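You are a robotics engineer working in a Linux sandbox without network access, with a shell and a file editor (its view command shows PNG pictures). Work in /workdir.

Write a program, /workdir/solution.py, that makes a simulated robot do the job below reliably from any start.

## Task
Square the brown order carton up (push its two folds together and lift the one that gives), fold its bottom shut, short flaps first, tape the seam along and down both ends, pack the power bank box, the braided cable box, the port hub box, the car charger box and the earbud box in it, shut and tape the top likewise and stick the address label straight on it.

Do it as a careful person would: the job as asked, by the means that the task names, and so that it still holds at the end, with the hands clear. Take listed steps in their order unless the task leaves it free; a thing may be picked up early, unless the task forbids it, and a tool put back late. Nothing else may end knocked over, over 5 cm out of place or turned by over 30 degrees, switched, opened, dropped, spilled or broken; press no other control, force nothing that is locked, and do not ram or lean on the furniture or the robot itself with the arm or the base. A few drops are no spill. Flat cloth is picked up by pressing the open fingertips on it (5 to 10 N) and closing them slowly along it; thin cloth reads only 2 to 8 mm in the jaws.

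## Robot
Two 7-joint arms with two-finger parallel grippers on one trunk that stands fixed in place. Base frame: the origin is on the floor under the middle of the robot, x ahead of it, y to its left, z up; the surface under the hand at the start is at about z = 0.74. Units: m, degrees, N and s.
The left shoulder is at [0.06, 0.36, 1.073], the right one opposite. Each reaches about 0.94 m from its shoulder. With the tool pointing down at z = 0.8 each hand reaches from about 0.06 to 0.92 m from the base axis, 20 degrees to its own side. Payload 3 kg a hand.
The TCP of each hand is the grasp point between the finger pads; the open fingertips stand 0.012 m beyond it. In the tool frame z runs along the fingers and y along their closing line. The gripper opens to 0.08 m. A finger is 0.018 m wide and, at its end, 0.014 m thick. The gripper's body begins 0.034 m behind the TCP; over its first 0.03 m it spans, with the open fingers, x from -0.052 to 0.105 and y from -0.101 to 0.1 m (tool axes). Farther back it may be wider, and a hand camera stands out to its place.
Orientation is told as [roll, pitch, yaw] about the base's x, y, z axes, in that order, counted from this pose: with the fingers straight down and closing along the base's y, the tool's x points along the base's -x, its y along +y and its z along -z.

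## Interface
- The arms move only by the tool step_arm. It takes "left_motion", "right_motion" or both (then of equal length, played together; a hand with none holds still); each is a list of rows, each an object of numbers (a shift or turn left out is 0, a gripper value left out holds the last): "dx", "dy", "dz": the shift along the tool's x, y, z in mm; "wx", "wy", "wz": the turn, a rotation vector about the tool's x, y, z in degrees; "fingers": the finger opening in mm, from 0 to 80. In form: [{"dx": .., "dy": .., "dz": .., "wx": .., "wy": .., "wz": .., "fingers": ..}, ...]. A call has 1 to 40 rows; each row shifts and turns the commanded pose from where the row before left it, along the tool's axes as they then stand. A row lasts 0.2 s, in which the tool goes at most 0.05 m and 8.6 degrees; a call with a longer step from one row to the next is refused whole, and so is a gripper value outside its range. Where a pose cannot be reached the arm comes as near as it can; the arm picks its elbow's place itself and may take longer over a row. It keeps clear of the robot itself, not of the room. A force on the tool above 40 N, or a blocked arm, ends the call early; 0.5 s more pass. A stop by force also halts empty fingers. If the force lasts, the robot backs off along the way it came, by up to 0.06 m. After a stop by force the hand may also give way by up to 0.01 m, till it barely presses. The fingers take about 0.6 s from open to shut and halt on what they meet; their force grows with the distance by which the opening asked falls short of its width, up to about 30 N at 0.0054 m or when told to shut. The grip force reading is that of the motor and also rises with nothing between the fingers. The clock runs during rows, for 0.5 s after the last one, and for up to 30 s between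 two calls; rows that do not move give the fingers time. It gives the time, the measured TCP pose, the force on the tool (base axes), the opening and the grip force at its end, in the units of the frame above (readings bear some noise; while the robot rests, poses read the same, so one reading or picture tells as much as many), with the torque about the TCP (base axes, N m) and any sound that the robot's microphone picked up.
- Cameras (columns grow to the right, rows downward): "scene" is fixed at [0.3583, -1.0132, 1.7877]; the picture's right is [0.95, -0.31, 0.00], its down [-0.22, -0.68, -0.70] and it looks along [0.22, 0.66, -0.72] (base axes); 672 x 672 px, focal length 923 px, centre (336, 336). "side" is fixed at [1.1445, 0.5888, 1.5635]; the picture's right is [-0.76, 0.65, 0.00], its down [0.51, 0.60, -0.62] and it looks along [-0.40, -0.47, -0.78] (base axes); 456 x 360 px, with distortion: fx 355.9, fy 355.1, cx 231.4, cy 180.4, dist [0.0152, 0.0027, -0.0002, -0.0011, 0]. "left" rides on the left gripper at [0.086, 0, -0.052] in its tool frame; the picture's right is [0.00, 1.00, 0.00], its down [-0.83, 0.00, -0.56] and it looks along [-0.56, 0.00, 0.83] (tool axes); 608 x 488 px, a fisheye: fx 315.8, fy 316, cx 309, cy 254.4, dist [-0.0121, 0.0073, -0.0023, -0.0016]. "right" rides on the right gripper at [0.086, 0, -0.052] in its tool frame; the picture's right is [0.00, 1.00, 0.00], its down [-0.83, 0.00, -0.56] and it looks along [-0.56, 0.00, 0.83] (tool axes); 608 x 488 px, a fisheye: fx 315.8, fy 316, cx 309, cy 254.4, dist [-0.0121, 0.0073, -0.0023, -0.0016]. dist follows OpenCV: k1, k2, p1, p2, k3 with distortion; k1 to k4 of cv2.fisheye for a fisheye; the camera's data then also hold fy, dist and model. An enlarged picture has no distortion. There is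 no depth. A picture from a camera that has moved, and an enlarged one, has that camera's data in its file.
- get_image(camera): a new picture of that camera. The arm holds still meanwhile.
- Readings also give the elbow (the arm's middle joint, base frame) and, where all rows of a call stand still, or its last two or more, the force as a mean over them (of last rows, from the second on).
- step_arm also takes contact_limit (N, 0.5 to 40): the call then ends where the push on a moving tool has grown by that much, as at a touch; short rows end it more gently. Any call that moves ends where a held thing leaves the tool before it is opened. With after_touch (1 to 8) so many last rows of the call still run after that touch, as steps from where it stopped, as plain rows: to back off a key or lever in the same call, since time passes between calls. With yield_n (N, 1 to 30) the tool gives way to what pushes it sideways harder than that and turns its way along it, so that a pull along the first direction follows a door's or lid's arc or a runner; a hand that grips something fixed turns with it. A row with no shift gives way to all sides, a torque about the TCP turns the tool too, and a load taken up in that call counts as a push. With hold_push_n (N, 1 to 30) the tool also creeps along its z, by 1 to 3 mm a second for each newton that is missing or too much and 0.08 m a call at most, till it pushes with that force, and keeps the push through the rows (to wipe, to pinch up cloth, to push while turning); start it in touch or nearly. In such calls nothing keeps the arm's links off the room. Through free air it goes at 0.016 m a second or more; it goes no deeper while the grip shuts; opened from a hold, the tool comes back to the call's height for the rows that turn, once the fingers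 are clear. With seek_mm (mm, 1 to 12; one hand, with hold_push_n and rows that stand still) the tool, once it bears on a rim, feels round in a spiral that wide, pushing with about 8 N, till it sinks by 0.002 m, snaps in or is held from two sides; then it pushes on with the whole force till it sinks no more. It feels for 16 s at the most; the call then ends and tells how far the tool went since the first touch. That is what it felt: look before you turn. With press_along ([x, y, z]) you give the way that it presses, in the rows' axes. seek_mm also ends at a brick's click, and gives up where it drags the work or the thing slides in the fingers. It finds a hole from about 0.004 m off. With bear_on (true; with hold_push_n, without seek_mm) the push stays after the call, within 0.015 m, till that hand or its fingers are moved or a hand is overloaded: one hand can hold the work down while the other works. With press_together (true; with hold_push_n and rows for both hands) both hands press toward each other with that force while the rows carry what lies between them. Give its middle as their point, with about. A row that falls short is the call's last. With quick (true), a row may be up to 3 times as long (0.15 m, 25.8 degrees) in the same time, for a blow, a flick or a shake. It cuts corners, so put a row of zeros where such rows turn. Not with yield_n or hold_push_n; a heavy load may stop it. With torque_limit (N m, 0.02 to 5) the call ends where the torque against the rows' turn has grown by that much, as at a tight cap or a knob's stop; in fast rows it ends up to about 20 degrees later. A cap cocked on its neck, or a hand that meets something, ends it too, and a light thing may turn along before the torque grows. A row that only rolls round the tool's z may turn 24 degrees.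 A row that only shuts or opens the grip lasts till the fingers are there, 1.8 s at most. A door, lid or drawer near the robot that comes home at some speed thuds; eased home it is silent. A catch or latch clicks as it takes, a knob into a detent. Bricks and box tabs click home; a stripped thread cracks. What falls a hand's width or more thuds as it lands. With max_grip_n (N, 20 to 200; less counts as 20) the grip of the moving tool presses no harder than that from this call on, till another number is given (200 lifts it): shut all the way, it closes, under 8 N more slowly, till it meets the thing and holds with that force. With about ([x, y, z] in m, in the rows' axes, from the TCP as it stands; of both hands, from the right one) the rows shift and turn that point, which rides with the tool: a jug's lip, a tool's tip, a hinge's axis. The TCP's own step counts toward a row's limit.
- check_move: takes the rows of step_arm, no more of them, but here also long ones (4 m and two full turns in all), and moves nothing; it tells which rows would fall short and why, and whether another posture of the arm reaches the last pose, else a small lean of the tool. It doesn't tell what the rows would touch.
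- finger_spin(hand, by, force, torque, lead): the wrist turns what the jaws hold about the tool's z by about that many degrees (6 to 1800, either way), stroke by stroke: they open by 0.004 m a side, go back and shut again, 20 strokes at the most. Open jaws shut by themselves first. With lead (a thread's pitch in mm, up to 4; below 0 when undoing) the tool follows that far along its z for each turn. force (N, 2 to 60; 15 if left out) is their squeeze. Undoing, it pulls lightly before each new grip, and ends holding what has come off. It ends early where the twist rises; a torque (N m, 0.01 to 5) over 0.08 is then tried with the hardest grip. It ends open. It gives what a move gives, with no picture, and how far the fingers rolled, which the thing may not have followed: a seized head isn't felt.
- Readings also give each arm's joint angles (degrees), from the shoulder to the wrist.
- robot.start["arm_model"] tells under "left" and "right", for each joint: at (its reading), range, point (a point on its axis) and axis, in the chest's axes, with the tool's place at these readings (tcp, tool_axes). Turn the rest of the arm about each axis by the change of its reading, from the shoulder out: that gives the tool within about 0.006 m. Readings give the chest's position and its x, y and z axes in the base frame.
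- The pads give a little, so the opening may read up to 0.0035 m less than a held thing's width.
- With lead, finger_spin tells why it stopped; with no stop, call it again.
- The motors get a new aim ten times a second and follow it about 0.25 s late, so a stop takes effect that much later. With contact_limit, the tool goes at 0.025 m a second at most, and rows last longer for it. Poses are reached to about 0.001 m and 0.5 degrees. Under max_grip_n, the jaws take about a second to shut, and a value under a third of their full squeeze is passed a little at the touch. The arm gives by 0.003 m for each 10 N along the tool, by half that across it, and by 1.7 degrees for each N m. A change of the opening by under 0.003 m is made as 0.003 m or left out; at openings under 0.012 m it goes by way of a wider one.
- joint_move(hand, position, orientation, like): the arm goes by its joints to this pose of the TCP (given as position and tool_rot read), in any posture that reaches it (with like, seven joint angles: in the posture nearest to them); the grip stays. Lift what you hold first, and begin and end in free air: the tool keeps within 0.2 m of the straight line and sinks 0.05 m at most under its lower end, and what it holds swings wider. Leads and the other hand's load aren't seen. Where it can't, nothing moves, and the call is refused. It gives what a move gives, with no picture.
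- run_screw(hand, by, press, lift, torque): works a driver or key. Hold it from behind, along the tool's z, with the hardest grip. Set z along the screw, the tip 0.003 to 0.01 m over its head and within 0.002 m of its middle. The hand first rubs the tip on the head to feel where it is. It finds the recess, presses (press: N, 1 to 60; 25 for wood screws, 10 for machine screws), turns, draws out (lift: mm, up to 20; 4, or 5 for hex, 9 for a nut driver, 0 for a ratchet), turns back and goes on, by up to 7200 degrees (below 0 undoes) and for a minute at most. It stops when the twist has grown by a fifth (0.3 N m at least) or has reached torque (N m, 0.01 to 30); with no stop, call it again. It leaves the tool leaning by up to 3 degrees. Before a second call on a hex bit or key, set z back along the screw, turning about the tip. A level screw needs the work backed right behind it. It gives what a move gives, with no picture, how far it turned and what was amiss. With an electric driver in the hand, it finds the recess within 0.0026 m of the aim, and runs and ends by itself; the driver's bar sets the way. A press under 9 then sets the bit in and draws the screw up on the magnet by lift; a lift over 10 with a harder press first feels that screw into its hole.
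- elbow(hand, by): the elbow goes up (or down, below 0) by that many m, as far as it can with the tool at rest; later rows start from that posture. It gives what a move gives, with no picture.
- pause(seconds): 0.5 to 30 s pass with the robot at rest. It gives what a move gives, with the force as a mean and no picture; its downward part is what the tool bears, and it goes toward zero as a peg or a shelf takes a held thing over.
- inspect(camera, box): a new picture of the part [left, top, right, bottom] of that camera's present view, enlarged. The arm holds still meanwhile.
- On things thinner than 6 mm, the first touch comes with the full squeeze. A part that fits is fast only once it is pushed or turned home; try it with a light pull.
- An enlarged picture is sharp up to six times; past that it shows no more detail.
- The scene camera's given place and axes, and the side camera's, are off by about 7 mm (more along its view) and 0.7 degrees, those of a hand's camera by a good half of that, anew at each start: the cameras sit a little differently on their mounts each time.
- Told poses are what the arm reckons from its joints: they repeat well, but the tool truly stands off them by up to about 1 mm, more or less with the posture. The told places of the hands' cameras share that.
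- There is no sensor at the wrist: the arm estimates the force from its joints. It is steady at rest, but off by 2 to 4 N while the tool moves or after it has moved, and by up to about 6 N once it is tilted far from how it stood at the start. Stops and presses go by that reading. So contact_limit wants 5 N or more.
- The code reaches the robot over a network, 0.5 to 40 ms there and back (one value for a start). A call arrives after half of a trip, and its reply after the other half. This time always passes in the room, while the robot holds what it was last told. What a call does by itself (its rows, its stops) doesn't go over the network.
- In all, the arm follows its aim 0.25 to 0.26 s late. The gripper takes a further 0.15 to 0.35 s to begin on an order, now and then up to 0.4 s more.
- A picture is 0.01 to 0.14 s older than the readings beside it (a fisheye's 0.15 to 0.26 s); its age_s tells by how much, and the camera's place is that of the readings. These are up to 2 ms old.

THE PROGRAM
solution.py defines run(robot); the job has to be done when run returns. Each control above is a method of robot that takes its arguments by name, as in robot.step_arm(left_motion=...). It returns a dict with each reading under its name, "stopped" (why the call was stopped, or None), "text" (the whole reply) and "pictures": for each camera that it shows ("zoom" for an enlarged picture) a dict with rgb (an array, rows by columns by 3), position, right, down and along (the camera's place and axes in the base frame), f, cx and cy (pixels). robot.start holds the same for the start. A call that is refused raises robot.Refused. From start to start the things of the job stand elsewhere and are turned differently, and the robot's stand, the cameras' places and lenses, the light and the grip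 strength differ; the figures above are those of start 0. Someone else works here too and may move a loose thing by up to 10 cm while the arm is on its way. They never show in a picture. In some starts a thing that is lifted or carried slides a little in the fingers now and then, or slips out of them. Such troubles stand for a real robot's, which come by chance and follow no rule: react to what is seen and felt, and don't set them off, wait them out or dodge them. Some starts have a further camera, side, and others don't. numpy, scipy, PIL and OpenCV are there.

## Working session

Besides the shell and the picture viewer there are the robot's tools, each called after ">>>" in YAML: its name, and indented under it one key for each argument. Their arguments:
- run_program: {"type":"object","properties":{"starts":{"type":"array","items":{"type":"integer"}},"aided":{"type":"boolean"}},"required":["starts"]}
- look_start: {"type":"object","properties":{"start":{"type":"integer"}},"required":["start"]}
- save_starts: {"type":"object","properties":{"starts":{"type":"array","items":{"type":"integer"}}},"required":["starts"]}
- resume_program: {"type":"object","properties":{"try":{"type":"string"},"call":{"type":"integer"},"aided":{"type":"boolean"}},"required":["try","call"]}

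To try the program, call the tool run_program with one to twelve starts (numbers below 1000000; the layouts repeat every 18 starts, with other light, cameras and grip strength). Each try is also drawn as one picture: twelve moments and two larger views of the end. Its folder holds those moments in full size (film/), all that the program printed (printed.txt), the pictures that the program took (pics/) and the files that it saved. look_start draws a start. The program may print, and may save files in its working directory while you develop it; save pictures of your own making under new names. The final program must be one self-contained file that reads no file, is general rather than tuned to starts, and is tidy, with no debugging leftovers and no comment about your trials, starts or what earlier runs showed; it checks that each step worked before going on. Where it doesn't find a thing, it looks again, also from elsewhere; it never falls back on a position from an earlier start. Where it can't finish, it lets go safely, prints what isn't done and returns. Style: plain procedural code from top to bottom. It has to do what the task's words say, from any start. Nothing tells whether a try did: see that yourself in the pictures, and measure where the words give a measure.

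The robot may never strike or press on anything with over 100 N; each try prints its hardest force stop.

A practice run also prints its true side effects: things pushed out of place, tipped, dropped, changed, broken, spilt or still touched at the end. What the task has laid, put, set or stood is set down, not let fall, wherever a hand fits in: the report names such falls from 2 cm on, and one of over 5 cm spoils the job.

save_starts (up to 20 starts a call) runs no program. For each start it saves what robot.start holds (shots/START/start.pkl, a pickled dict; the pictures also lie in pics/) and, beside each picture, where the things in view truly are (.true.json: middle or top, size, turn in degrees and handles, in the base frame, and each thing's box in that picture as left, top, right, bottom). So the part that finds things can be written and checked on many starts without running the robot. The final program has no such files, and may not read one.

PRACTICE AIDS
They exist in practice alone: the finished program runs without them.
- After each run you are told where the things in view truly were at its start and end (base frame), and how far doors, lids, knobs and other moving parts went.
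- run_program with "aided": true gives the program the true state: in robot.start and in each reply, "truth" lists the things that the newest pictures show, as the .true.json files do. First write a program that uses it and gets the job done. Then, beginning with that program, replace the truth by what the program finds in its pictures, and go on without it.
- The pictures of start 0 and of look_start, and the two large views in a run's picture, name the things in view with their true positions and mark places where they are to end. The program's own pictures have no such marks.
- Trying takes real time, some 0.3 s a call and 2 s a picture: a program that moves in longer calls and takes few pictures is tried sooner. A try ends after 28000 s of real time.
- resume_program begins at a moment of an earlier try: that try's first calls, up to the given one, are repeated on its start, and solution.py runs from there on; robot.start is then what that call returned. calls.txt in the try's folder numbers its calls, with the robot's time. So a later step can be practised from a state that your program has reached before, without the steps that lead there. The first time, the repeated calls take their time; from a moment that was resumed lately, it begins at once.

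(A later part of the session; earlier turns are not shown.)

```bash
cd /workdir; cat src/c_carton.py
```

```text
# ---------------------------------------------------------------- opening the carton

def find_lying(spread):
    """Look for the tube that lies on a long wall, opened to about this angle; give its flat pose and angle."""
    go_home()
    views = []
    for shift in ([0, 0, 0], [0.06, -0.06, -0.04], [-0.04, 0.06, 0.02]):
        move(*[(home(hand)[0] + np.multiply(shift, [1, side_of(hand), 1]), None) for hand in HANDS])
        views += look(*HANDS)
        fits = [fit_thing(views, "brown", lying_faces, [*pose, angle], (0.02, 0.02, 10, 6))
                for pose in spot(views, "brown", flat_faces, range(-135, -44, 5))[:2] for angle in spread]
        state["fits"] = fits
        values, share = max(fits, key=lambda result: result[1], default=(None, 0))
        if share > 0.5:
            return values[:3], values[3]
    raise Failed("the carton was not found")


def tune_cameras():
    """Measure the cameras' colours on the table, and their places on the hands by the flat carton."""
    state.update(grey=dict.fromkeys(HANDS, np.zeros(3)), mount=dict.fromkeys(HANDS, np.zeros(6)))
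    go_home()
    state["grey"] = {view["hand"]: measure_grey(view) for view in look(*HANDS)}
    for _ in range(3):
        flat, _ = find_lying([2])
        middle, views = np.clip(at(flat, WIDTH / 2, 0, 1.04), [0.6, -0.02, 0], [0.67, 0.02, 2]), []
        for x, y, camera in ((0, 0.16, (-1, 0)), (-0.11, 0.17, (0, 1)), (0.09, 0.16, (0, 1)), (0, 0.16, (1, 0.2))):
            move(*[(middle + [x, y * side, 0], down(BASE, (camera[0], camera[1] * side))) for side in (1, -1)])
            views += look(*HANDS)
        mounts, share = measure_mounts(views, flat)
        if share > 0.8:
            state["mount"] = mounts
            return
    raise Failed("the cameras' pictures of the carton do not agree")


def drag(hand, touch, shift, newtons):
    """Press the fingertips on a thing at the target touch and slide it along the table."""
    move_one(hand, [above(touch, 0.07), above(touch, 0.008)])
    press(hand, -UP, newtons, 0.025)
    move_one(hand, (state["aim"][hand][0] + shift, None), step=0.008)
    move_one(hand, raised(hand, 0.07), step=0.02)


def clear_of_gun(flat, gun):
    """Slide the flat carton away from the gun's roller if the hand has no room between them."""
    gap = local(flat, at(gun, 0.185, -0.037, 0))[0] - ROLLER_RADIUS - LENGTH / 2 - WIDTH
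    if gap > 0.036:
        return flat
    touch = at(flat, 0.2, 0, TABLE + 0.013 + TIP), down(flat, (1, 0)), 80
    drag("right", touch, way(flat, gap - 0.044, 0), 9)
    return find_lying([2])[0]


def fold_targets(flat, spread, press, shift=0.0, roll=0.0, lean=0.0):
    """Both hands' targets on the two folds of the lying tube, opened to the angle spread."""
    pivot = np.array([LENGTH / 2 + shift, TABLE + BOARD])
    low = pivot + LENGTH * np.array([-cos(roll), sin(roll)])
    high = pivot + WIDTH * np.array([cos(spread - roll), sin(spread - roll)])
    push = (press - 0.004 * sin(spread / 2)) * unit(high - low) * [1, roll > 0]
    low, high = low + push, high - push
    axes = down(flat, (-1, 0), (-lean, 0))
    left = at(flat, low[0], 0, low[1]) + axes @ [0.009, 0, -0.0098]
    right = at(flat, high[0] + 0.009, 0, high[1] + 0.0035)
    return (left, axes), (right, down(flat, (1, 0)))


def beside_folds(flat, out, z):
    """Both hands' targets with the fingertips at this height, this far outside the two folds."""
    return ((at(flat, -LENGTH / 2 - out, 0, TABLE + z + TIP), down(flat, (-1, 0)), 60),
            (at(flat, LENGTH / 2 + WIDTH + out, 0, TABLE + z + TIP), down(flat, (1, 0)), 60))


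def open_tube(flat):
    """Push the two folds together, lift the right one and work the creases well past square."""
    move(*beside_folds(flat, -0.03, 0.14))
    seen, share = fit_thing(look(*HANDS), "brown", flat_faces, flat, reaches=(24, 16, 10, 8, 8), slack=6)
    state["dev"]("hover", share, seen - flat)
    if share < 0.56 or np.linalg.norm(seen[:2] - flat[:2]) > 0.012:
        raise Failed("the carton has moved")
    flat = (flat + seen) / 2
    move(*beside_folds(flat, -0.012, 0.05))
    settle()
    move_both([beside_folds(flat, -0.012, 0.02), beside_folds(flat, 0.017, 0.02)], step=0.008)
    if move(*beside_folds(flat, 0.014, 0.005), step=0.005, touch=12):
        raise Failed("there is no room beside the folds")
    move(*beside_folds(flat, 0.013, 0.0015), step=0.005)
    lifting = [(2, 0.017), (6, 0.017), (12, 0.012), (20, 0.007), (30, 0.005), (40, 0.004), (41, 0.004, 0, 0.3),
               (42, 0.004, 0.08, 0.3)]
    move_both([fold_targets(flat, *point) for point in lifting], step=0.006)
    working = [(55, 0.004, 0.1, 3, 20), (70, 0.004, 0.1, 8, 30), (90, 0.004, 0.1, 16, 40),
               (110, 0.004, 0.1, 25, 50), (120, 0.004, 0.1, 30, 52), (130, 0.004, 0.1, 34, 54),
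               (120, 0.002, 0.1, 30, 52), (110, 0.002, 0.1, 25, 50), (90, 0.002, 0.1, 14, 40),
               (70, 0.002, 0.1, 5, 28), (60, 0.002, 0.1, 2, 20), (48, -0.005, 0.1, 1, 15)]
    move_both([fold_targets(flat, *point) for point in working], step=0.012, angle=3)
    left, right = state["aim"]["left"][0], state["aim"]["right"][0]
    move([(left + way(flat, -0.01, 0, 0.06), None), (at(flat, -0.08, 0, 1.0), down(flat, (-1, 0)))],
         [(right + way(flat, 0.02, 0, 0.03), None), (at(flat, 0.36, 0, 1.05), None)])


def grip(hand, width, what):
    """Shut the fingers and make sure that they hold something of this width."""
    fingers(**{hand: 0})
    if not max(width - 0.005, 0.001) < opening(hand) < width + 0.003:
        raise Failed("the fingers missed " + what)


def stand_tube(lying, spread):
    """Pinch the upper bottom flap of the lying tube and stand the tube on its top flaps."""
    level = down(lying, (-1, 0), (0, -90))
    pinch = at(lying, WIDTH * cos(spread) - 0.06, -0.119, TABLE + 0.0056 + WIDTH * sin(spread))
    before = pinch + way(lying, 0, -0.07)
    move(left=[(at(lying, -0.18, -0.14, 1.03), down(lying, (-1, 0)), 50),
               (before + way(lying, -0.06, 0, 0.1), down(lying, (-1, 0), (0, -45))), (before, level)])
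    move(left=(pinch, level), step=0.02)
    grip("left", BOARD, "the flap")
    place = np.array([0.675, 0.0, -50.0])
    ahead = np.array([0, 0, -90.0])
    move(left=[raised("left", 0.03), (np.array([0.61, 0.0, 0.99]), down(ahead, (-1, 0), (0, -90))),
               (np.array([0.68, 0.05, 1.09]), down(ahead, (-1, 0), (0, -45))),
               (np.array([0.72, 0.08, 1.08]), down(ahead, (-1, 0))),
               (at(place, -0.06, 0.092, 1.04), down(place, (-1, 0))),
               (at(place, -0.06, 0.092, 1.003), None)], step=0.02, angle=5)
    return place


def square_tube(place, spread):
    """With a long flap in each hand, shear the standing tube until it rests square."""
    def targets(pose, angle, z):
        offset = -WIDTH * cos(angle)
        back = max(0.0, offset) / 2
        return ((at(pose, -0.06 - back, 0.092, z), down(pose, (-1, 0))),
                (at(pose, 0.09 + offset - back, 0.092 - 0.184 * sin(angle), z), down(pose, (1, 0), (20, 0))))

    right = targets(place, spread, 1.004)[1]
    move(right=above(right, 0.07, 60))
    move(right=right, step=0.02)
    grip("right", BOARD, "the flap")
    move_both([targets(place, angle, 1.01) for angle in np.linspace(spread, 133, 6)], step=0.015)
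    call("pause", seconds=30)
    path = [targets(place, angle, 1.01) for angle in (120, 105, 90)]
    path += [targets(place + (WORK - place) * part, 90, 1.01) for part in (0.25, 0.5, 0.75, 1)]
    move_both(path + [targets(WORK, 90, 1.002)], step=0.015)
    fingers(left=30, right=30)
    move(raised("left", 0.06), raised("right", 0.06))
    state["carton"] = WORK


def square_up():
    tune_cameras()
    go_home("left")
    gun = search("right", *GUN)
    for _ in range(4):
        pose, spread = find_lying([2, 45])
        if spread > 30:
            break
        try:
            open_tube(clear_of_gun(pose, gun))
        except Failed:
            back_off("right", "left")
    else:
        raise Failed("the carton did not open")
    square_tube(stand_tube(pose, spread), 71)
    corner, _ = see_carton(RIM_ON_FLAPS, UPRIGHT)
    if abs(corner - 90) > 8:
        raise Failed("the carton did not stay square")


# ---------------------------------------------------------------- folding the flaps

# How the far, left, near and right flaps rest after each step, counted from upright toward shut.
UPRIGHT, SPLAYED, OPEN = (0, 0, 0, 0), (0, -38, 0, -38), (-15, -38, -40, -38)
CREASED, FOLDED, SHUT = (60, -38, 60, -38), (90, 52, 90, 52), (90, 90, 90, 90)


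def flap_point(carton, rim, side, angle, reach, along):
    """A point of a flap and the flap's outward normal.

    side is the flap's outward direction (u, w), angle counts from upright toward shut,
    reach is the distance from the crease and along the shift along the crease.
    """
    out = way(carton, *side)
    crease = at(carton, side[0] * LENGTH / 2 + abs(side[1]) * along, side[1] * WIDTH / 2 + abs(side[0]) * along, rim)
    return crease + reach * (UP * cos(angle) - out * sin(angle)), out * cos(angle) + UP * sin(angle)


def on_flap(carton, rim, side, angle, reach, axes, along=0.0):
    """The target that puts the shut fingertips on the outside of a flap."""
    point, normal = flap_point(carton, rim, side, angle, reach, along)
    clear = 0.004 + 0.009 * abs(normal @ axes[:, 0]) + 0.014 * abs(normal @ axes[:, 1])
    return point + clear * normal - TIP * axes[:, 2], axes


def astride_flap(carton, rim, side, angle, reach, axes, jaws, along=0.0):
    """The target that has a flap between the open jaws, with the inner fingertip on its inside."""
    point, _ = flap_point(carton, rim, side, angle, reach, along)
    outward = axes[:, 1] * np.sign(axes[:, 1] @ way(carton, *side))
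    return point - TIP * axes[:, 2] + outward * jaws / 2000, axes, jaws


def splay(targets):
    """Bend two facing flaps outward at once, so that the carton stays where it is."""
    start = targets(12, 0.065, 8, 70)
    move(above(start[0], 0.05), above(start[1], 0.05))
    move(*start, step=0.02)
    bend = [(0, 0.065, 8, 60), (-15, 0.065, 5), (-30, 0.065, 0), (-45, 0.065, -5), (-60, 0.065, -10), (-75, 0.065, -10)]
    move_both([targets(*point) for point in bend], step=0.01)
    call("pause", seconds=3)
    move_both([targets(*point) for point in ((-50, 0.065, -5), (-25, 0.075, 0), (-15, 0.115, 0))], step=0.02)


def splay_long_flaps(carton, rim):
    def targets(angle, reach, lean, jaws=50):
        return [astride_flap(carton, rim + 0.003, (0, side), angle, reach,
                             down(carton, (-side, 0), (0, side * lean)), jaws) for side in (1, -1)]

    splay(targets)


def splay_near_flap(carton, rim):
    """Bend the near short flap out of the forearms' way; the far one is only sprung against it."""
    def targets(angle, reach, lean, jaws=50):
        return (astride_flap(carton, rim - 0.002, (-1, 0), angle, reach, down(carton, (0, 1), (-lean, 0)), jaws),
                astride_flap(carton, rim - 0.002, (1, 0), max(angle, -33), reach, down(carton, (0, -1), (-15, -15)),
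                             jaws, -0.02))

    splay(targets)


def crease_short_flaps(carton, rim):
    """Fold both short flaps in at once and well past level, so that they rest half shut."""
    def targets(angle, reach, part):
        left = down(carton, (0, -1), (-21 * part, 15 * part))
        right = down(carton, (0, -1), (16 * part - 10, -6))
        return (on_flap(carton, rim - 0.005, (-1, 0), angle, reach, left, 0.015),
                on_flap(carton, rim - 0.005, (1, 0), angle, reach, right, 0.015))

    outward = -10 if rim == RIM_ON_FLAPS else -28
    start = targets(outward, 0.074, 0)
    move(above(start[0], 0.04, 0), above(start[1], 0.04, 0))
    folding = [(outward, 0.074, 0), (0, 0.074, 0), (15, 0.072, 0.3), (30, 0.065, 0.6), (45, 0.058, 0.9), (60, 0.05, 1),
               (75, 0.044, 1), (90, 0.043, 1), (111, 0.043, 1)]
    move_both([targets(*point) for point in folding], step=0.008)
    call("pause", seconds=10)
    move_both([targets(*point) for point in ((80, 0.046, 1), (50, 0.055, 1), (25, 0.09, 0.6))], step=0.02)
    move(left=(at(carton, -0.04, 0.02, rim + 0.11), down(carton, (0, -1))),
         right=(at(carton, 0.1, -0.24, rim + 0.12), down(carton, (0, -1))))


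def fold_long_flaps(carton, rim):
    """Hold the short flaps down with the left hand and fold the long ones over them."""
    holding = turn(way(carton, 1, 0), -35) @ turn(way(carton, 0, 1), -16) @ down(carton, (0, -1))

    def front(angle, reach=0.07, lean=58):
        return on_flap(carton, rim, (0, -1), angle, reach, down(carton, (0, -1), (0, -lean)), 0.01)

    def back(angle, reach=0.07, lean=55):
        return on_flap(carton, rim, (0, 1), angle, reach, down(carton, (0, -1), (0, lean)), -0.01)

    start = front(-55)
    aside = start[0] + way(carton, 0, -0.03)
    move(left=(at(carton, 0.028, 0.015, rim + 0.08), holding, 80), right=(aside + 0.06 * UP, start[1], 0))
    move(left=(at(carton, 0.028, 0.015, rim - 0.002), None), right=(aside, None), step=0.01)
    move(right=[front(angle) for angle in (-55, -35, -20, -5, 10, 25, 40, 55, 66)], step=0.008)
    move(left=(state["aim"]["left"][0] + way(carton, 0, 0.02, 0.09), None), step=0.02)
    start = back(-55)
    aside = start[0] + way(carton, 0, 0.03)
    move(right=[front(angle) for angle in (80, 90, 96)], step=0.005)
    move(left=[(aside + 0.08 * UP, start[1], 0), (aside, None)], step=0.03)
    move(left=[back(angle) for angle in (-55, -35, -15, 5, 25, 45, 65, 80, 93)], step=0.008)
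    call("pause", seconds=10)
    move([back(60), back(35, 0.09, 45), (at(carton, -0.06, 0.06, rim + 0.12), down(carton, (-1, -1), (-10, 15)))],
         [front(60), front(35, 0.09, 45), (at(carton, 0.05, -0.22, rim + 0.13), down(carton, (0, -1)))], step=0.02)


def bend_flaps(step, rim, before, after):
    """Do a step until the flaps are seen to rest as they should after it."""
    for _ in range(3):
        try:
            step(state["carton"], rim)
        except Failed:
            back_off()
        _, flaps = see_carton(rim, after, before)
        changed = np.not_equal(before, after)
        if np.abs(flaps - after)[changed].max() < 22:
            return
    raise Failed("the flaps did not stay as they were bent")


def hold_shut(carton, rim):
    """Press both long flaps down with the two fingers of the left hand."""
    holding = at(carton, -0.09, 0, rim + 0.013), down(carton, (-1, 0), (-20, 0)), 80
    move(left=above(holding, 0.09))
    move(left=above(holding, 0.012), step=0.01)
    press("left", -UP, 9, 0.025)
```

```bash
cd /workdir; cat src/d_tape.py
```

```text
# ---------------------------------------------------------------- taping

# The gun's axes point toward its nose, across it in its plane, and through it from the roll's open side.
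GUN_ROLLER = np.array([0.179, 0.037, 0.0085])  # from the grip on the handle
GUN_TILT = 15.0  # the hand leans this far toward the nose
ROLLER_RADIUS = 0.0125
GUN = "tape gun", "red", gun_faces, range(-30, 211, 6)
LABEL = "address label", "white", label_faces, range(-66, 67, 6)
WALL = LENGTH / 2 + 0.004 + ROLLER_RADIUS  # the roller's place when it touches an end


def gun_axes(heading, pitch=0.0, bank=0.0):
    """The axes of a gun that has been turned from lying on its side: nose down by pitch, rolled by bank."""
    return turn(UP, heading) @ turn([0, 1, 0], pitch) @ turn([1, 0, 0], bank) @ np.diag([1.0, -1.0, -1.0])


def gun_target(roller, axes):
    """The hand's target that gives the gun these axes and puts its roller at this point."""
    return roller - axes @ state["roller"], axes @ turn([0, 1, 0], -state["tilt"]) @ np.diag([-1.0, -1.0, 1.0])


def gun_lying(gun, pitch=0.0):
    """The target for the gun that lies at a flat pose, or is tipped up from there onto its nose."""
    axes = gun_axes(gun[2], pitch)
    return gun_target(at(gun, 0.203, 0, TABLE) + axes @ [-0.018, 0.037, -0.0265], axes)


def gun_at(carton, u, z, pitch, twist=0.0):
    """The target that puts the roller at (u, z) over the seam; at pitch 40 the handle is upright.

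    With twist the hand turns on by that angle, so that the jaws spring the roller against a wall.
    """
    position, axes = gun_target(at(carton, u, 0, z), gun_axes(carton[2], 50 + pitch, 90))
    return position, turn(way(carton, 0, 1), twist) @ axes


def gun_route():
    """The way from the gun's rest to the carton's far end. The gun is never level, where it would sag in the jaws."""
    places = [((0.62, -0.44, 1.02), 80, 32, 0), ((0.55, -0.42, 1.08), 40, 25, 25), ((0.58, -0.36, 1.12), -5, 10, 45),
              ((0.68, -0.28, 1.14), -30, 40, 75)]
    return [(np.array(place), gun_target(BASE, gun_axes(*angles))[1]) for place, *angles in places]


def find_gun(expected):
    state.update(roller=GUN_ROLLER.copy(), tilt=GUN_TILT)
    return close_in("right", expected, lambda pose: above(gun_lying(pose), 0.14, 80), *GUN)


def crowded(gun, label):
    """Tell whether the hand's body, low over the gun's handle, would touch the label or its feeder."""
    u, w, _ = np.transpose([local(label, at(gun, u, w, 0)) for u in (0, 0.02, 0.04) for w in (-0.06, -0.08, -0.1)])
    return np.any((u > -0.065) & (np.abs(w) < 0.046) | (u > -0.042) & (np.abs(w) < 0.067))


def slide_gun(gun, goal):
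    """Take the handle with the fingertips alone and slide the gun along the table; give its new flat pose."""
    def pinch(pose):
        return at(pose, -0.05, 0, TABLE + 0.047), down(pose, (-1, 0))

    with suppress(Failed):
        move(right=above(pinch(gun), 0.04, 45))
        settle("right")
        if not move(right=pinch(gun), step=0.005, touch=8):
            grip("right", 0.022, "the gun's handle")
            move(right=pinch(goal), step=0.008, angle=3)
    fingers(right=45)
    move(right=raised("right", 0.1))
    return find_gun(goal)


def see_handle():
    """How the gun's handle lies in the right hand: its shift along the fingers and its sag."""
    position, axes = tool("right")
    nominal = gun_axes(0) @ turn([0, 1, 0], -GUN_TILT) @ np.diag([-1.0, -1.0, 1.0])
    top = (gun_faces(BASE)[0] - [0.006, 0, TABLE + 0.035]) @ nominal

    def handle(values):
        slid = turn([0, 1, 0], values[1]) @ turn([0, 0, 1], values[3])
        return [position + (top @ slid.T + [0, values[2], values[0]]) @ axes.T]

    views = look("right")
    fits = [fit_thing(views, "red", handle, (0, sag, 0, 0), (0.005, 8, 0.003, 3), count=40) for sag in (0, 12)]
    state["fits"] = fits
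    return max(fits, key=lambda result: result[1])[0][:2]


def take_gun(gun):
    """Grip the gun's handle close to the roll, tip the gun up onto its nose and lift it."""
    move(right=above(gun_lying(gun), 0.04, 42))
    settle("right")
    if move(right=gun_lying(gun), step=0.005, touch=8):
        raise Failed("the hand met something over the gun's handle")
    grip("right", 0.022, "the gun's handle")
    state["handle"] = see_handle()
    move(right=[gun_lying(gun, pitch) for pitch in (10, 20, 32)], step=0.012)
    move(right=raised("right", 0.1), step=0.015)


def check_gun():
    """Allow for how the gun has slid in the jaws since it was gripped."""
    shift, sag = see_handle() - state["handle"]
    state["dev"]("slid", shift, sag)
    if abs(sag) > 10 or abs(shift) > 0.012:
        raise Failed("the gun has slid too far in the jaws")
    state.update(tilt=GUN_TILT - sag, roller=GUN_ROLLER + [0, 0, shift])


def put_gun_down(gun):
    """Carry the gun back, set its nose on the table, lay it down and let go; give its flat pose."""
    route = gun_route()
    nearest = np.argmax([np.trace(axes.T @ tool("right")[1]) for _, axes in route])
    try:
        if not 0.012 < opening("right") < 0.036:
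            raise Failed("the gun is not in the hand")
        move(right=route[nearest::-1] + [above(gun_lying(gun, 32), 0.1)], step=0.025, angle=6)
        move(right=[above(gun_lying(gun, pitch), 0.002) for pitch in (32, 20, 10, 3)], step=0.012)
        settle("right")
        move(right=gun_lying(gun), step=0.005, touch=8)
        fingers(right=42)
        move(right=raised("right", 0.14))
    except Failed:
        back_off("right")
        gun = search("right", *GUN)
    return find_gun(gun)


def fetch_gun(gun, label):
    """Bring the gun to the carton; give the flat pose from which it was lifted."""
    for _ in range(6):
        roomy = gun.copy()
        while crowded(roomy, label):
            roomy -= [0.004, 0.006, 0]
        if crowded(gun, label):
            gun = slide_gun(gun, roomy - [0.003, 0.004, 0])
            continue
        try:
            take_gun(gun)
            move(right=gun_route(), step=0.025, angle=6)
            check_gun()
            return gun
        except Failed:
            gun = put_gun_down(gun)
    raise Failed("the tape gun could not be picked up")


def return_gun(gun, rest):
    """Lay the gun down where it was lifted, and make sure that it ends where it was found."""
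    gun = put_gun_down(gun)
    for _ in range(3):
        if np.linalg.norm(gun[:2] - rest[:2]) < 0.015 and abs(gun[2] - rest[2]) < 8:
            return
        gun = slide_gun(gun, rest)
    print("The tape gun is not back in its place.")


def roll(carton, *points, step=0.006):
    """Lead the roller through points (u, z, pitch[, twist]), turning the gun about the roller."""
    path = []
    for point in points:
        start, end = state["rolled"], np.array([*point, 0.0][:4])
        count = int(np.abs(end - start)[2:].max() // 6) + 1
        path += [gun_at(carton, *(start + (end - start) * (k + 1) / count)) for k in range(count)]
        state["rolled"] = end
    move(right=path, step=step, angle=3)


def tape_far_end(carton, top):
    """Start the tape low on the far end and roll it up to the edge."""
    twist = np.clip(10 + 2 * (26 - state["reading"]["right_gripper_force"]), 9, 19)
    for more in (0, 3, 6):
        roll(carton, (WALL + 0.015, top - 0.066, 70), step=0.02)
        settle("right")
        heard("rip")
        roll(carton, (WALL, top - 0.066, 70), (WALL, top - 0.064, 70, twist + more))
        roll(carton, (WALL, top - 0.04, 70, twist + more + 3), step=0.003)
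        if heard("rip"):
            roll(carton, (WALL, top, 70, twist + more + 8), step=0.003)
            roll(carton, (WALL, top, 70))
            return
        roll(carton, (WALL, top - 0.04, 70), (WALL + 0.015, top - 0.04, 70))
    raise Failed("the tape did not take on the carton's end")


def tape_top(carton, top):
    """Feel for the top with the roller and lay the tape along the seam."""
    edge, level = LENGTH / 2 - 0.004, top + ROLLER_RADIUS
    roll(carton, (WALL + 0.004, level + 0.016, 58), (edge, level + 0.018, 45))
    state["roller"][0] += 0.018 - press("right", -UP, 7, 0.035)
    roll(carton, (0.07, level - 0.005, 45), step=0.008)
    anchor = at(carton, -0.03, 0.082, top + 0.012), down(carton, (0, 1), (0, 35)), 80
    move(left=[raised("left", 0.03), (at(carton, -0.09, 0.1, top + 0.07), down(carton, (-1, 1), (-15, 20))),
               above(anchor, 0.02), above(anchor, 0.007)], step=0.02)
    press("left", -UP, 17, 0.025)
    heard("rip")
    roll(carton, (-0.04, level - 0.005, 42), (-0.11, level - 0.005, 27), (-LENGTH / 2, level - 0.005, 22), step=0.008)
    if not heard("rip"):
        raise Failed("the tape did not run along the seam")


def tape_near_end(carton, top):
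    """Roll the tape down the near end and tip the gun until its blade cuts."""
    roll(carton, (-WALL - 0.004, top + 0.009, 10), (-WALL - 0.005, top - 0.004, -10), (-WALL - 0.004, top - 0.015, -42))
    wall, low = -WALL - 0.004 + press("right", way(carton, 1, 0), 6, 0.025), top - 0.055
    heard("rip")
    roll(carton, (wall + 0.006, top - 0.018, -42), (wall + 0.008, low, -42), step=0.003)
    if not heard("rip"):
        raise Failed("the tape did not run down the carton's end")
    roll(carton, (wall - 0.003, low, -42), (wall - 0.003, low, -12), step=0.012)
    wall += press("right", way(carton, 1, 0), 3, 0.03) - 0.003
    heard("snap")
    for count, pitch in enumerate(np.arange(-8, 15, 2.5)):
        roll(carton, (wall + 0.006 + 0.001 * count, low, pitch))
        if heard("snap"):
            break
    else:
        raise Failed("the tape was not cut")
    roll(carton, (wall - 0.02, low, pitch - 8), step=0.02)


def leave_carton(carton, top):
    """Take the roller off the carton, then the left hand, and bring the gun over the far end."""
    u, z, pitch, _ = state["rolled"]
    roll(carton, (1.06 * u, z + 0.005, pitch), (1.12 * u, top + 0.06, max(pitch, -5)), step=0.02)
    move(left=[raised("left", 0.05), (np.array([0.55, 0.36, 1.1]), down(BASE, (-1, 0)))])
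    roll(carton, (max(u, -0.05), 1.0, 25 if u < 0 else 45), (0.08, 1.0, 45), step=0.03)


def tape_seam(carton, rim):
    """Roll tape up the far end, along the seam and down the near end, cut it and put the gun back."""
    top, label = rim + 0.004, search("right", *LABEL)
    rest = find_gun(search("right", *GUN))
    gun = fetch_gun(rest, label)
    try:
        state["rolled"] = np.array([WALL + 0.03, top + 0.02, 55, 0])
        move(right=gun_at(carton, *state["rolled"]), step=0.03, angle=6)
        tape_far_end(carton, top)
        tape_top(carton, top)
        tape_near_end(carton, top)
    finally:
        with suppress(Failed):
            leave_carton(carton, top)
        return_gun(gun, rest)


def shut_and_tape(rim, before):
    """Fold the short flaps in, the long ones over them, and tape the seam."""
    bend_flaps(crease_short_flaps, rim, before, CREASED)
    bend_flaps(fold_long_flaps, rim, CREASED, FOLDED)
    hold_shut(state["carton"], rim)
    tape_seam(state["carton"], rim)
    _, flaps = see_carton(rim, SHUT, FOLDED)
    if flaps.min() < 75:
        raise Failed("the tape does not hold the flaps down")


def shut_bottom():
    bend_flaps(splay_long_flaps, RIM_ON_FLAPS, UPRIGHT, SPLAYED)
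    shut_and_tape(RIM_ON_FLAPS, SPLAYED)
```

```bash
cd /workdir; cat src/e_pack.py src/f_label.py src/g_run.py
```

```text
# ---------------------------------------------------------------- turning the carton over

def clamp_targets(carton, z, over, lean, squeeze):
    """Both hands' targets on the long walls of the carton, turned over by this angle between them."""
    pair = []
    for side in (1, -1):
        out = way(carton, 0, side)
        axes = turn(way(carton, 0, 1), over) @ down(carton, (0, side), (0, side * lean))
        clear = WIDTH / 2 + BOARD - squeeze + 0.009 * abs(out @ axes[:, 0])
        pair.append((at(carton, 0, 0, z) + clear * out - TIP * axes[:, 2], axes, 80))
    return pair


def turn_over(carton):
    """Take the carton between both hands, turn it over and set it down on its taped bottom."""
    low, squeeze = RIM_ON_FLAPS - DEPTH + 0.022, 0.006
    start = clamp_targets(carton, low, 0, 45, -0.02)
    move(above(start[0], 0.16), above(start[1], 0.16))
    move(*start, step=0.03)
    settle()
    move(*clamp_targets(carton, low, 0, 45, squeeze), step=0.005)
    near = np.array([0.62, 0.0, -15.0])
    path = [(carton, low + 0.03, 0, 45), (near, 0.96, 0, 60), (near, 0.96, 0, 75)]
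    path += [(near, 0.96, over, 90) for over in range(0, 181, 20)]
    path += [(near, 0.96, 180, 105), (PACK, 0.86, 180, 114)]
    move_both([clamp_targets(*point, squeeze) for point in path], step=0.015, angle=6)
    move(*clamp_targets(PACK, RIM_ON_BOTTOM - 0.023, 180, 114, squeeze), step=0.005)
    move(*clamp_targets(PACK, RIM_ON_BOTTOM - 0.023, 180, 114, -0.03), step=0.01)
    move([raised("left", 0.12), (at(PACK, 0, 0.22, 1.02), down(PACK, (-1, 0)))],
         [raised("right", 0.12), (at(PACK, 0, -0.22, 1.02), down(PACK, (-1, 0)))])
    state["carton"] = PACK


def stand_open():
    """Stand the carton on its bottom and bend its top flaps out of the hands' way."""
    turn_over(state["carton"])
    see_carton(RIM_ON_BOTTOM, UPRIGHT)
    bend_flaps(splay_long_flaps, RIM_ON_BOTTOM, UPRIGHT, SPLAYED)
    bend_flaps(splay_near_flap, RIM_ON_BOTTOM, SPLAYED, OPEN)


# ---------------------------------------------------------------- packing

FLOOR = TABLE + 0.007  # the inside of the bottom
ROOM = 0.02  # inside the carton the hand can go this far from the middle toward an end
CARRY = 0.99
# Each box's name, colour and size, the hand on its side, its place along the carton, the level that it is
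# laid on, and how far from the middle it is then pushed. The first three lie side by side across the bottom.
BOXES = [("power bank box", "yellow", (0.135, 0.058, 0.036), "left", -ROOM, 0, -0.071),
         ("braided cable box", "green", (0.14, 0.05, 0.026), "left", ROOM, 0, 0.078),
         ("port hub box", "white", (0.1, 0.052, 0.028), "right", ROOM, 0, 0.027),
         ("car charger box", "red", (0.088, 0.045, 0.036), "left", -0.018, -0.002, 0),
         ("earbud box", "blue", (0.075, 0.056, 0.038), "left", -0.013, 0.034, 0)]


def lean_to_reach(hand, position, heading):
    """The least lean of the wrist against the heading with which the hand gets to this position."""
    for lean in range(15, 40, 5):
        if in_reach(hand, position, down((0, 0, heading), (1, 0), (-lean, 0))):
            return lean
    return 40


def box_faces(colour, size, level=TABLE):
    """The model of a box that lies at this level. Of the white one only the top stands out."""
    top = level + size[2]
    return lambda box: prism(box, oblong(*size[:2]), top if colour == "white" else level, top)


def roomy_spot(hand, box):
    """The nearest place at which the hand's body clears the carton and the label feeder."""
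    if hand == "right":
        return np.clip(box[:2], [0.86, -0.195], [0.9, -0.16])
    return np.clip(box[:2], [0.56, state["carton"][1] + 0.22], [0.9, 0.55])


def drag_box(hand, box, height, goal):
    """Slide a box along the table under the shut fingertips."""
    top = at(box, 0, 0, TABLE + height)
    lean = 15 if max(box[0], goal[0]) < 0.86 else 25
    axes = down(BASE, (0, side_of(hand)), (-lean, 0))
    touch = top - TIP * axes[:, 2] + 0.014 * sin(lean) * UP + [0.014, 0, 0.002], axes, 0
    move_one(hand, (np.array([min(box[0], 0.76), box[1], CARRY]), axes, 0))
    drag(hand, touch, [*(goal - box[:2]), 0], 6)


def box_grip(hand, box, size):
    """The target for a grip across a box's width, and the lean of the wrist in it."""
    heading = wrap(box[2] - 30 * side_of(hand), 180) + 30 * side_of(hand)
    lean = lean_to_reach(hand, at(box, 0, 0, TABLE + 0.11), heading)
    height = max(0.018, size[2] - 0.011)
    return (at(box, 0, 0, TABLE + height), down((0, 0, heading), (1, 0), (-lean, 0))), lean, height


def take_box(hand, name, colour, size):
    """Find a box, grip it and lift it; tell the lean of the wrist and the height of the grip."""
    def hover(pose):
        position, axes = box_grip(hand, pose, size)[0]
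        return position - 0.12 * axes[:, 2], axes, 80

    thing = name, colour, box_faces(colour, size)
    box = search(hand, *thing)
    for _ in range(2):
        if np.linalg.norm(roomy_spot(hand, box) - box[:2]) > 0.012:
            drag_box(hand, box, size[2], roomy_spot(hand, box))
            box = search(hand, *thing)
    box = close_in(hand, box, hover, *thing)
    target, lean, height = box_grip(hand, box, size)
    move_one(hand, above(target, 0.05, size[1] * 1000 + 18))
    settle(hand)
    if move_one(hand, target, step=0.005, touch=8):
        raise Failed("the fingers landed on something")
    grip(hand, size[1], "the " + name)
    clear = np.array([min(box[0], 0.78), box[1] + side_of(hand) * 0.05, 0.92])
    move_one(hand, [raised(hand, 0.06), (clear, None), (clear + 0.07 * UP, None)], step=0.025)
    return lean, height


def inside(hand, u, z, lean, tip=0.0):
    """The target inside the carton for a hand that closes along its length, tipped by tip toward the far end."""
    carton, side = state["carton"], side_of(hand)
    w = side * (0.063 * sin(lean) - 0.0265 * cos(lean))
    return at(carton, u, w, z), turn(way(carton, 0, 1), tip) @ down(carton, (0, side), (0, -side * lean))


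def lay_box(hand, u, z, jaws, lean):
    """Lower the held box until it rests, with the hand at about this height, and let go."""
    for tries_left in (2, 1, 0):
        move_one(hand, [inside(hand, u, CARRY, lean), inside(hand, u, CARRY - 0.04, lean)], step=0.025)
        settle(hand)
        for target, step in ((inside(hand, u, z + 0.01, lean), 0.005), (inside(hand, u, z - 0.008, lean), 0.002)):
            if move_one(hand, target, step=step, touch=8):
                break
        state["dev"]("gap", tool(hand)[0][2] - z)
        if tool(hand)[0][2] < z + 0.02 or not tries_left:
            break
        move_one(hand, raised(hand, CARRY - tool(hand)[0][2]), step=0.02)
        see_carton(RIM_ON_BOTTOM, OPEN, hands=[other for other in HANDS if other != hand])
    move_one(hand, (None, None, jaws))
    call("pause", seconds=0.5)
    move_one(hand, [raised(hand, 0.035), inside(hand, 0, CARRY, lean)], step=0.025)


def push_box(hand, start, face, top):
    """Get behind a box and push it with the back of a finger until its side has gone from start to face."""
    end, lean, z = np.sign(face), 20, top + 0.001
    behind, jaws = end * np.clip(end * start - 0.022, -0.034, ROOM), np.clip(end * face - ROOM - 0.014, 0, 0.04)
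    tip = 14 * end if behind * end < 0 else 0
    move_one(hand, [(*inside(hand, behind, height, lean, tip), 0) for height in (CARRY, z + 0.06)])
    move_one(hand, inside(hand, behind, z, lean, tip), step=0.008)
    move_one(hand, inside(hand, face - end * (jaws + 0.014), z, lean), step=0.008, angle=3)
    move_one(hand, [(None, None, mm) for mm in np.linspace(0, jaws * 2000, 6)])
    call("pause", seconds=0.5)
    move_one(hand, [inside(hand, 0, z + 0.02, lean), inside(hand, 0, CARRY, lean)], step=0.025)


def push_box_near(start, face, top):
    """Push a box toward the near end, while a finger of the right hand keeps the carton from sliding along."""
    carton = state["carton"]
    axes = down(carton, (0, -1), (0, -60))
    stop = at(carton, -LENGTH / 2 - 0.06, -WIDTH / 2 + 0.008, TABLE + 0.05) - TIP * axes[:, 2]
    aside = stop + way(carton, -0.02, -0.08, 0.04), axes, 80
    move(right=[above(aside, 0.08), aside])
    move(right=(stop, axes), step=0.02)
    try:
        push_box("left", start, face, top)
    finally:
        move(right=[aside, above(aside, 0.08)])


def see_packed(hand, colour, size, level):
    """Look into the carton; tell how far along it the box lies, or None if it is not there."""
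    carton = state["carton"]
    move_one(hand, (at(carton, 0, -0.02 * side_of(hand), 1.03), down(carton, (0, side_of(hand))), 80))
    view, = look(hand)
    grid = np.array([[at(carton, u, w, level + size[2]) for u in np.arange(-0.128, 0.13, 0.004)]
                     for w in np.arange(-0.084, 0.085, 0.004)])
    seen = grid[sample(likeness(view, colour), project(view, grid)) > 0.55]
    if len(seen) * 0.004 ** 2 < 0.3 * size[0] * size[1]:
        return None
    box, _ = fit_thing([view], colour, box_faces(colour, size, level), [*np.median(seen, 0)[:2], carton[2] + 90],
                       count=8, reaches=(8, 5, 3))
    return local(carton, at(box, 0, 0, 0))[0]


def pack_box(name, colour, size, hand, u, level, face):
    """Put a box into the carton, and push it out of the next one's way."""
    level, found, end = FLOOR + level, None, np.sign(face)
    for _ in range(6):
        try:
            if found is None:
                lean, height = take_box(hand, name, colour, size)
                lay_box(hand, u, level + height, size[1] * 1000 + 12, lean)
            elif face < 0:
                push_box_near(found + size[1] / 2, face, level + size[2])
            else:
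                push_box(hand, found - size[1] / 2, face, level + size[2])
        except Failed:
            back_off(hand)
        see_carton(RIM_ON_BOTTOM, OPEN)
        found = see_packed(hand, colour, size, level)
        state["dev"]("found", found)
        if found is not None and (not face or end * found - size[1] / 2 > end * face - 0.008):
            return go_home(hand)
    raise Failed("the %s is not in its place in the carton" % name)


def pack_boxes():
    for box in BOXES:
        pack_box(*box)


def slide_carton(carton):
    """Take the carton by its two short flaps and slide it to the place of work."""
    def targets(pose, z, out):
        return ((at(pose, -LENGTH / 2 - 0.002 - out, 0.02, z), down(pose, (0, 1), (0, 0))),
                (at(pose, LENGTH / 2 + 0.002 + out / 2, -0.04, z), down(pose, (0, -1), (0, -22))))

    z = RIM_ON_BOTTOM + 0.066
    start = targets(carton, z, 0.027)
    move(above(start[0], 0.07, 80), above(start[1], 0.07, 80))
    move(above(start[0], -0.015), start[1], step=0.02)
    move(*targets(carton, z, 0), step=0.01)
    fingers(left=0, right=0)
    move_both([targets(carton + (WORK - carton) * part, z + 0.002, 0) for part in (0.25, 0.5, 0.75, 1)], step=0.01)
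    fingers(left=60, right=30)
    move(raised("left", 0.07), raised("right", 0.07))
    state["carton"] = WORK


def shut_top():
    slide_carton(state["carton"])
    loose = (-8, -38, -13, -30)
    see_carton(RIM_ON_BOTTOM, loose)
    shut_and_tape(RIM_ON_BOTTOM, loose)


# ---------------------------------------------------------------- the label

LID = RIM_ON_BOTTOM + 0.004


def at_label_end(label, level, u, z, jaws, lean):
    """The target with the lower fingertip this far along and above the near end of a label at this level."""
    axes = down(label, (0, -1), (-lean, 0))
    across = way(label, cos(lean), 0, sin(lean))
    return at(label, u - 0.057, 0, level + z) + 0.002 * axes[:, 2] + across * jaws / 2000, axes, jaws


def peel_label():
    """Get a finger under the label's free end, bend that end up, pinch it and peel the label off the feeder."""
    def end(pose, u, z, jaws=50):
        return at_label_end(pose, FEEDER_TOP, u, z, jaws, 30)

    label = close_in("right", search("right", *LABEL), lambda pose: above(end(pose, -0.016, 0), 0.13, 80), *LABEL)
    move(right=above(end(label, -0.016, 0), 0.03))
    settle("right")
    move(right=[end(label, -0.016, 0), end(label, -0.003, 0)], step=0.005)
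    bending = [(0, 0), (0.0005, 0.006), (0.002, 0.012), (0.005, 0.018), (0.009, 0.025), (0.015, 0.031)]
    move(right=[end(label, *point) for point in bending], step=0.003)
    move(right=[end(label, 0.018, 0.035, jaws) for jaws in (*range(45, 0, -5), 0, 0, 0)], step=0.003)
    move(right=[end(label, 0.025, 0.05, 0), end(label, 0.06, 0.13, 0)], step=0.005)
    move(right=raised("right", 0.07), step=0.02)


def lay_label(goal):
    """Let the label's hanging end touch the lid, roll the rest down after it and let go."""
    def end(u, z, jaws=0):
        return at_label_end(goal, LID, u, z, jaws, 40)

    move(right=end(0.05, 0.14), step=0.02)
    move(right=end(0.05, 0.105), step=0.005)
    move(right=[end(0.045, 0.09), end(0.03, 0.07), end(0.02, 0.05), end(0.014, 0.031)], step=0.003)
    move(right=[end(0.014, 0.031, jaws) for jaws in (*range(5, 30, 5), 30, 30, 30)], step=0.003)
    move(right=end(-0.01, 0.035, 30), step=0.003)
    move(right=end(-0.03, 0.09, 30), step=0.01)


def see_label(goal):
    """The flat pose of the label on the lid, or None."""
    move(right=(at(goal, 0, 0, 1.03), down(goal, (0, -1)), 80))
    views = look("right")
    label = locate(views, "white", lambda pose: label_faces(pose, LID), goal[2] + np.arange(-90, 90, 6))
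    return label if label is not None and np.linalg.norm(label[:2] - goal[:2]) < 0.08 else None


def press_label(label):
    """Dab the label down all over with the two fingertips."""
    axes, level = down(label, (0, -1)), LID + TIP
    move(right=(at(label, 0, 0, level + 0.01), axes, 0))
    level += 0.01 - press("right", -UP, 5, 0.025)
    for jaws in (0, 36, 72):
        for w in (0, -0.025, 0.025):
            spot_on = at(label, 0, w, level), axes, jaws
            move(right=[raised("right", 0.012), above(spot_on, 0.008), above(spot_on, 0.008), above(spot_on, 0.008),
                        above(spot_on, -0.003), above(spot_on, -0.003)], step=0.01)
    move(right=raised("right", 0.1))


def stick_label():
    goal = shifted(state["carton"], 0, 0.045)
    peel_label()
    state["dev"]("label")
    lay_label(goal)
    label = see_label(goal)
    if label is None:
        raise Failed("the label is not on the lid")
    press_label(label)
    label = see_label(goal)
    go_home()
    if label is None or abs(label[2] - goal[2]) > 8:
        raise Failed("the label does not sit straight")


# ---------------------------------------------------------------- the job

STEPS = [("squaring the carton up", square_up), ("shutting and taping its bottom", shut_bottom),
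         ("turning it over", stand_open), ("packing the boxes", pack_boxes),
         ("shutting and taping its top", shut_top), ("sticking the label on", stick_label)]


def run(robot):
    state.update(robot=robot, reading=robot.start, aim={})
    settle()
    for count, (_, step) in enumerate(STEPS):
        try:
            step()
        except Failed as trouble:
            print("Not done: %s. The reason: %s." % (", ".join(name for name, _ in STEPS[count:]), trouble))
            with suppress(Failed):
                back_off()
            return
    print("The carton is packed, taped and labelled.")
```

```bash
cd /workdir; cat dev/tail.py; cat dev/e1.py; cat dev/vt.py; cat dev/n.sh dev/l.sh dev/mk.sh; ls runs | tail -12; ls runs/087_start0 | head -30; ls dev
```

```text
# ================= dev
import os, sys, time, json, pickle
np.set_printoptions(precision=3,suppress=True,linewidth=200)
_log=open('log.txt','a',buffering=1)
def log(*a): print(*a,file=_log)
def note(*a): log('>',state.get('n'),*a)
def truth(): return state.setdefault('T',{})
def tp(t): return np.array([*t['centre'][:2],t['yaw']])
def ang():
    o={}
    for n,t in state.get('Tn',{}).items():
        if 'now' in t: o[n.split()[3][0]+n.split()[4][0].upper()]=round(t['now'])
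    return ' '.join(f'{k}={v}' for k,v in sorted(o.items()) if v and k not in('bW','rW'))
_call=call
def call(name,**k):
    state['n']=state.get('n',0)+1
    r=_call(name,**k)
    if 'truth' in r:
        t=r['truth']; t=t.get('things',t) if isinstance(t,dict) else t
        if name=='get_image' and state.get('last')=='get_image': state['Tn'].update({x['name']:x for x in t})
        else: state['Tn']={x['name']:x for x in t}
        truth().update(state['Tn'])
    state['last']=name
    if 'left_position' in r and name not in('get_image','inspect'):
        f=sys._getframe(1)
        while f.f_code.co_name in('move','_move','move_both','move_one','fingers','call'): f=f.f_back
        hs=[h for h in HANDS if h+'_motion' in k or k.get('hand')==h]
        s=f"#{state['n']} {f.f_code.co_name[:12]}:{f.f_lineno} t{r['t']:.0f} "
        for h in HANDS:
            F=r[h+'_ft_force']
            if h in hs or np.linalg.norm(F)>6:
                s+=f"{h[0].upper()}({F[0]:.0f},{F[1]:.0f},{F[2]:.0f})w{r[h+'_width']*1000:.1f} "
                if h in hs: s+=f"{np.round(r[h+'_position'],3)} q{[int(x) for x in r[h+'_joint angles']]} "
        ex=[l for l in r['text'].split('\n') if l and not l.startswith(('left_','right_','t:','chest')) and 'joints allow' not in l and 'stops so far' not in l]
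        ex=[l.split('(the readings')[0].split('; the commanded')[0].replace('the force on the tool ','').replace('stopped in ','') for l in ex]
        log(s+ang(),*( ['!'+str(ex)[:300]] if ex else []))
    return r
def pic(c): return call('get_image',camera=c)['pictures'][c]
def zoomat(c,P,half=.1):
    sys.path.insert(0,'/workdir/dev'); import cam
    k=state.setdefault('cams',{}).get(c)
    if c in HANDS or k is None: k=pic(c)
    state['cams'][c]=k
    u,v=cam.project(k,P); d=k['f']*half/np.linalg.norm(np.array(P)-k['position']); H,W=k['rgb'].shape[:2]
    return call('inspect',camera=c,box=[int(max(0,u-d)),int(max(0,v-d)),int(min(W,u+d)),int(min(H,v+d))])
_Finit=Failed.__init__
def _fi(self,*a): _Finit(self,*a); note('FAILED',str(a[0])[:130])
Failed.__init__=_fi
def shares(): return [round(float(f[1]),2) for f in state['fits']]
def err(p,t,per=180):
    e=(np.array(p[:3])-t)*[1000,1000,1]; e[2]=wrap(e[2],per); return np.round(e,1)
def ck(tag=''):
    C=state.setdefault('ck',{}); C[state['n']]={k:state[k] for k in('mount','grey','carton','aim','roller','tilt','handle','rolled') if k in state}; C[state['n']]['aim']=dict(state['aim']); C[state['n']]['tag']=tag
    pickle.dump(C,open('ck.pkl','wb'))
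_see=see_carton
def see_carton(rim,*g,**k):
    r=_see(rim,*g,**k); Tn=state.get('Tn',{}); c=state['carton']; e=''; t=None
    if rim>.9 and 'brown order carton inside' in Tn: t=Tn['brown order carton inside']; t=np.array([*t['top'][:2],t['yaw']]); e=err(c,t)
    elif 'brown order carton' in Tn: t=tp(Tn['brown order carton']); t[2]=wrap(t[2]+15,180)-15; t=shifted(t,-.002,.091); e=err(c,t)
    note('see',c,'err',e,round(r[0]),r[1].round(),shares(),ang()); ck((rim,g,t,ang())); return r
_fl=find_lying
def find_lying(g):
    r=_fl(g); t=truth().get('brown order carton'); note('lying',r[0],round(r[1],1),'err',t and err(r[0],tp(t)),shares(),ang()); ck('lying'); return r
_mm=measure_mounts
def measure_mounts(v,f):
    r=_mm(v,f); t=truth().get('brown order carton')
    note('mounts',round(r[1],2),*[np.r_[m[:3]*1000,np.degrees(m[3:])].round(1) for m in r[0].values()],t and err(state['fits'],tp(t))); return r
_loc=locate
def locate(views,colour,model,*h):
    p=_loc(views,colour,model,*h); n={'yellow':'power bank box','green':'braided cable box','blue':'earbud box','red':'car charger box','white':'port hub box'}[colour]
    if h: n='red tape gun' if colour=='red' else 'address label'
    t=truth().get(n); e=''
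    if t and p is not None: t=tp(t); t=shifted(t,-.0442,-.0172) if 'gun' in n else t+[0,0,90] if 'label' in n else t; e=err(p,t)
    note(n.split()[-2 if 'box' in n else -1],p,'err',e,shares()); return p
_sh=see_handle
def see_handle():
    r=_sh(); t=state.get('Tn',{}).get('red tape gun'); note('handle',r*[1000,1],shares(),round(state['reading']['right_gripper_force']),t and (t['centre'],t['tilt'])); return r
_sp=see_packed
def see_packed(hand,colour,size,level):
    r=_sp(hand,colour,size,level); Tn=state.get('Tn',{})
    note('inside',{k.split()[-2]:(local(state['carton'],t['centre'])*1000-[0,0,FLOOR*1000]).round().astype(int).tolist()+[round(wrap(t['yaw']-state['carton'][2]-90,180)),t['tilt']] for k,t in Tn.items() if k.endswith(' box') and abs(t['centre'][1]-state['carton'][1])<.1}); return r
def dev(what,*a):
    if what in('gun','label'): look('right'); note(what,'w',opening('right'),state['reading']['right_gripper_force'],truth().get('red tape gun' if what=='gun' else 'address label'))
    else: note(what,*[round(x,4) if isinstance(x,float) else x for x in a])
state['dev']=dev
_run=run
def resume(robot,run_,n):
    state.update(robot=robot,reading=robot.start,n=n); C=pickle.load(open(f'/workdir/runs/{run_}/ck.pkl','rb'))
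    state.update(C[max(k for k in C if k<=n)]); state['aim']={}; settle()
def run(robot):
    try: main(robot)
    except Failed: pic('scene')
    except Exception:
        import traceback; note(traceback.format_exc())
def main(robot):
    _run(robot); pic('scene')
import sys; sys.path.insert(0,'/workdir/dev')
exec(open('/workdir/src/a_motion.py').read()+open('/workdir/src/b_vision.py').read())
from shots import *; import cam
np.set_printoptions(precision=4,suppress=True,linewidth=200)
def zero(): state['mount']={h:np.zeros(6) for h in HANDS}; state['grey']={h:np.zeros(3) for h in HANDS}
def draw(view,faces,im=None,col=(0,255,0)):
    im=view['rgb'][:,:,::-1].copy() if im is None else im
    for f,r in zip(faces,outline(faces,10)):
        ring=project(view,np.concatenate([f[:,None],r],1)).reshape(-1,2)
        cv2.polylines(im,[np.int32(ring*16)],True,col,1,cv2.LINE_AA,4)
    return im
import glob
def views_of(run,pat='*'):
    o=[]
    for f in sorted(glob.glob(f'/workdir/runs/{run}/pics/{pat}.png')):
        h=f[:-4].split('_')[-1]
        if h in HANDS and '/000_' not in f:
            c=cam.load(f); c={k:(np.array(v) if isinstance(v,list) else v) for k,v in c.items()}; c['file']=f; o.append((h,c))
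    return o
def truth_of(s):
    T={}
    for k in(s%18,s%18+18,s%18+36):
        if k<38: T.update(shot(k)[1])
    return T
SZ={'power bank box':'yellow','braided cable box':'green','car charger box':'red','earbud box':'blue'}
def tpose(t): return np.array([*t['centre'][:2],t['yaw']])
# usage: n.sh RUNPREFIX [grep pattern] [width]: notes of each run
for d in /workdir/runs/$1*; do echo "== $(basename $d)"; grep -E "${2:-^>}" $d/log.txt | sed -E "s/ q\[[-0-9, ]*\]//g; s/\[ +/[/g; s/ +\]/]/g; s/  +/ /g; s/ [bflr]B=90//g; s/ lW=88//; s/\b0\.([0-9])/.\1/g" | cut -c1-${3:-170}; done
# usage: l.sh RUN FROM TO [width]: log lines
awk -v a=$2 -v b=$3 '{n=($1==">")?$2:substr($1,2)} n+0>=a && n+0<=b' /workdir/runs/$1/log.txt | sed -E "s/ q\[[-0-9, ]*\]//g; s/\[ +/[/g; s/ +\]/]/g; s/  +/ /g; s/ [bflr]B=90//g; s/ lW=88//; s/\b0\.([0-9])/.\1/g; s/!\[.stops so far[^']*'(\]|, )//" | cut -c1-${4:-150}
cd /workdir; cat src/*.py dev/tail.py dev/e1.py > solution.py; python3 -m pyflakes solution.py 2>/dev/null | grep -v 'imported but\|redefinition'; python3 -c "import ast;ast.parse(open('solution.py').read())"
084_start1
084_start2
084_start4
085_start0
085_start10
085_start2
085_start3
086_start2
087_start0
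087_start10
087_start2
087_start3
calls.txt
ck.pkl
film
film.png
log.txt
pics
printed.txt
solution.py
__pycache__
cam.py
chk.py
e1.py
e_open.py
kin.py
l.sh
last.sh
lg.sh
lib0.py
m0.pkl
m10.pkl
m3.pkl
m6.pkl
mk.sh
mont.py
mounts.pkl
n.sh
reach.py
shots.py
swv.py
t_h.py
t_hover.py
t_route.py
t_slide.py
t_w.py
tail.py
vt.py
vt1.py
vt10.py
vt11.py
vt2.py
vt3.py
vt4.py
vt5.py
vt6.py
vt7.py
vt8.py
vt9.py
```

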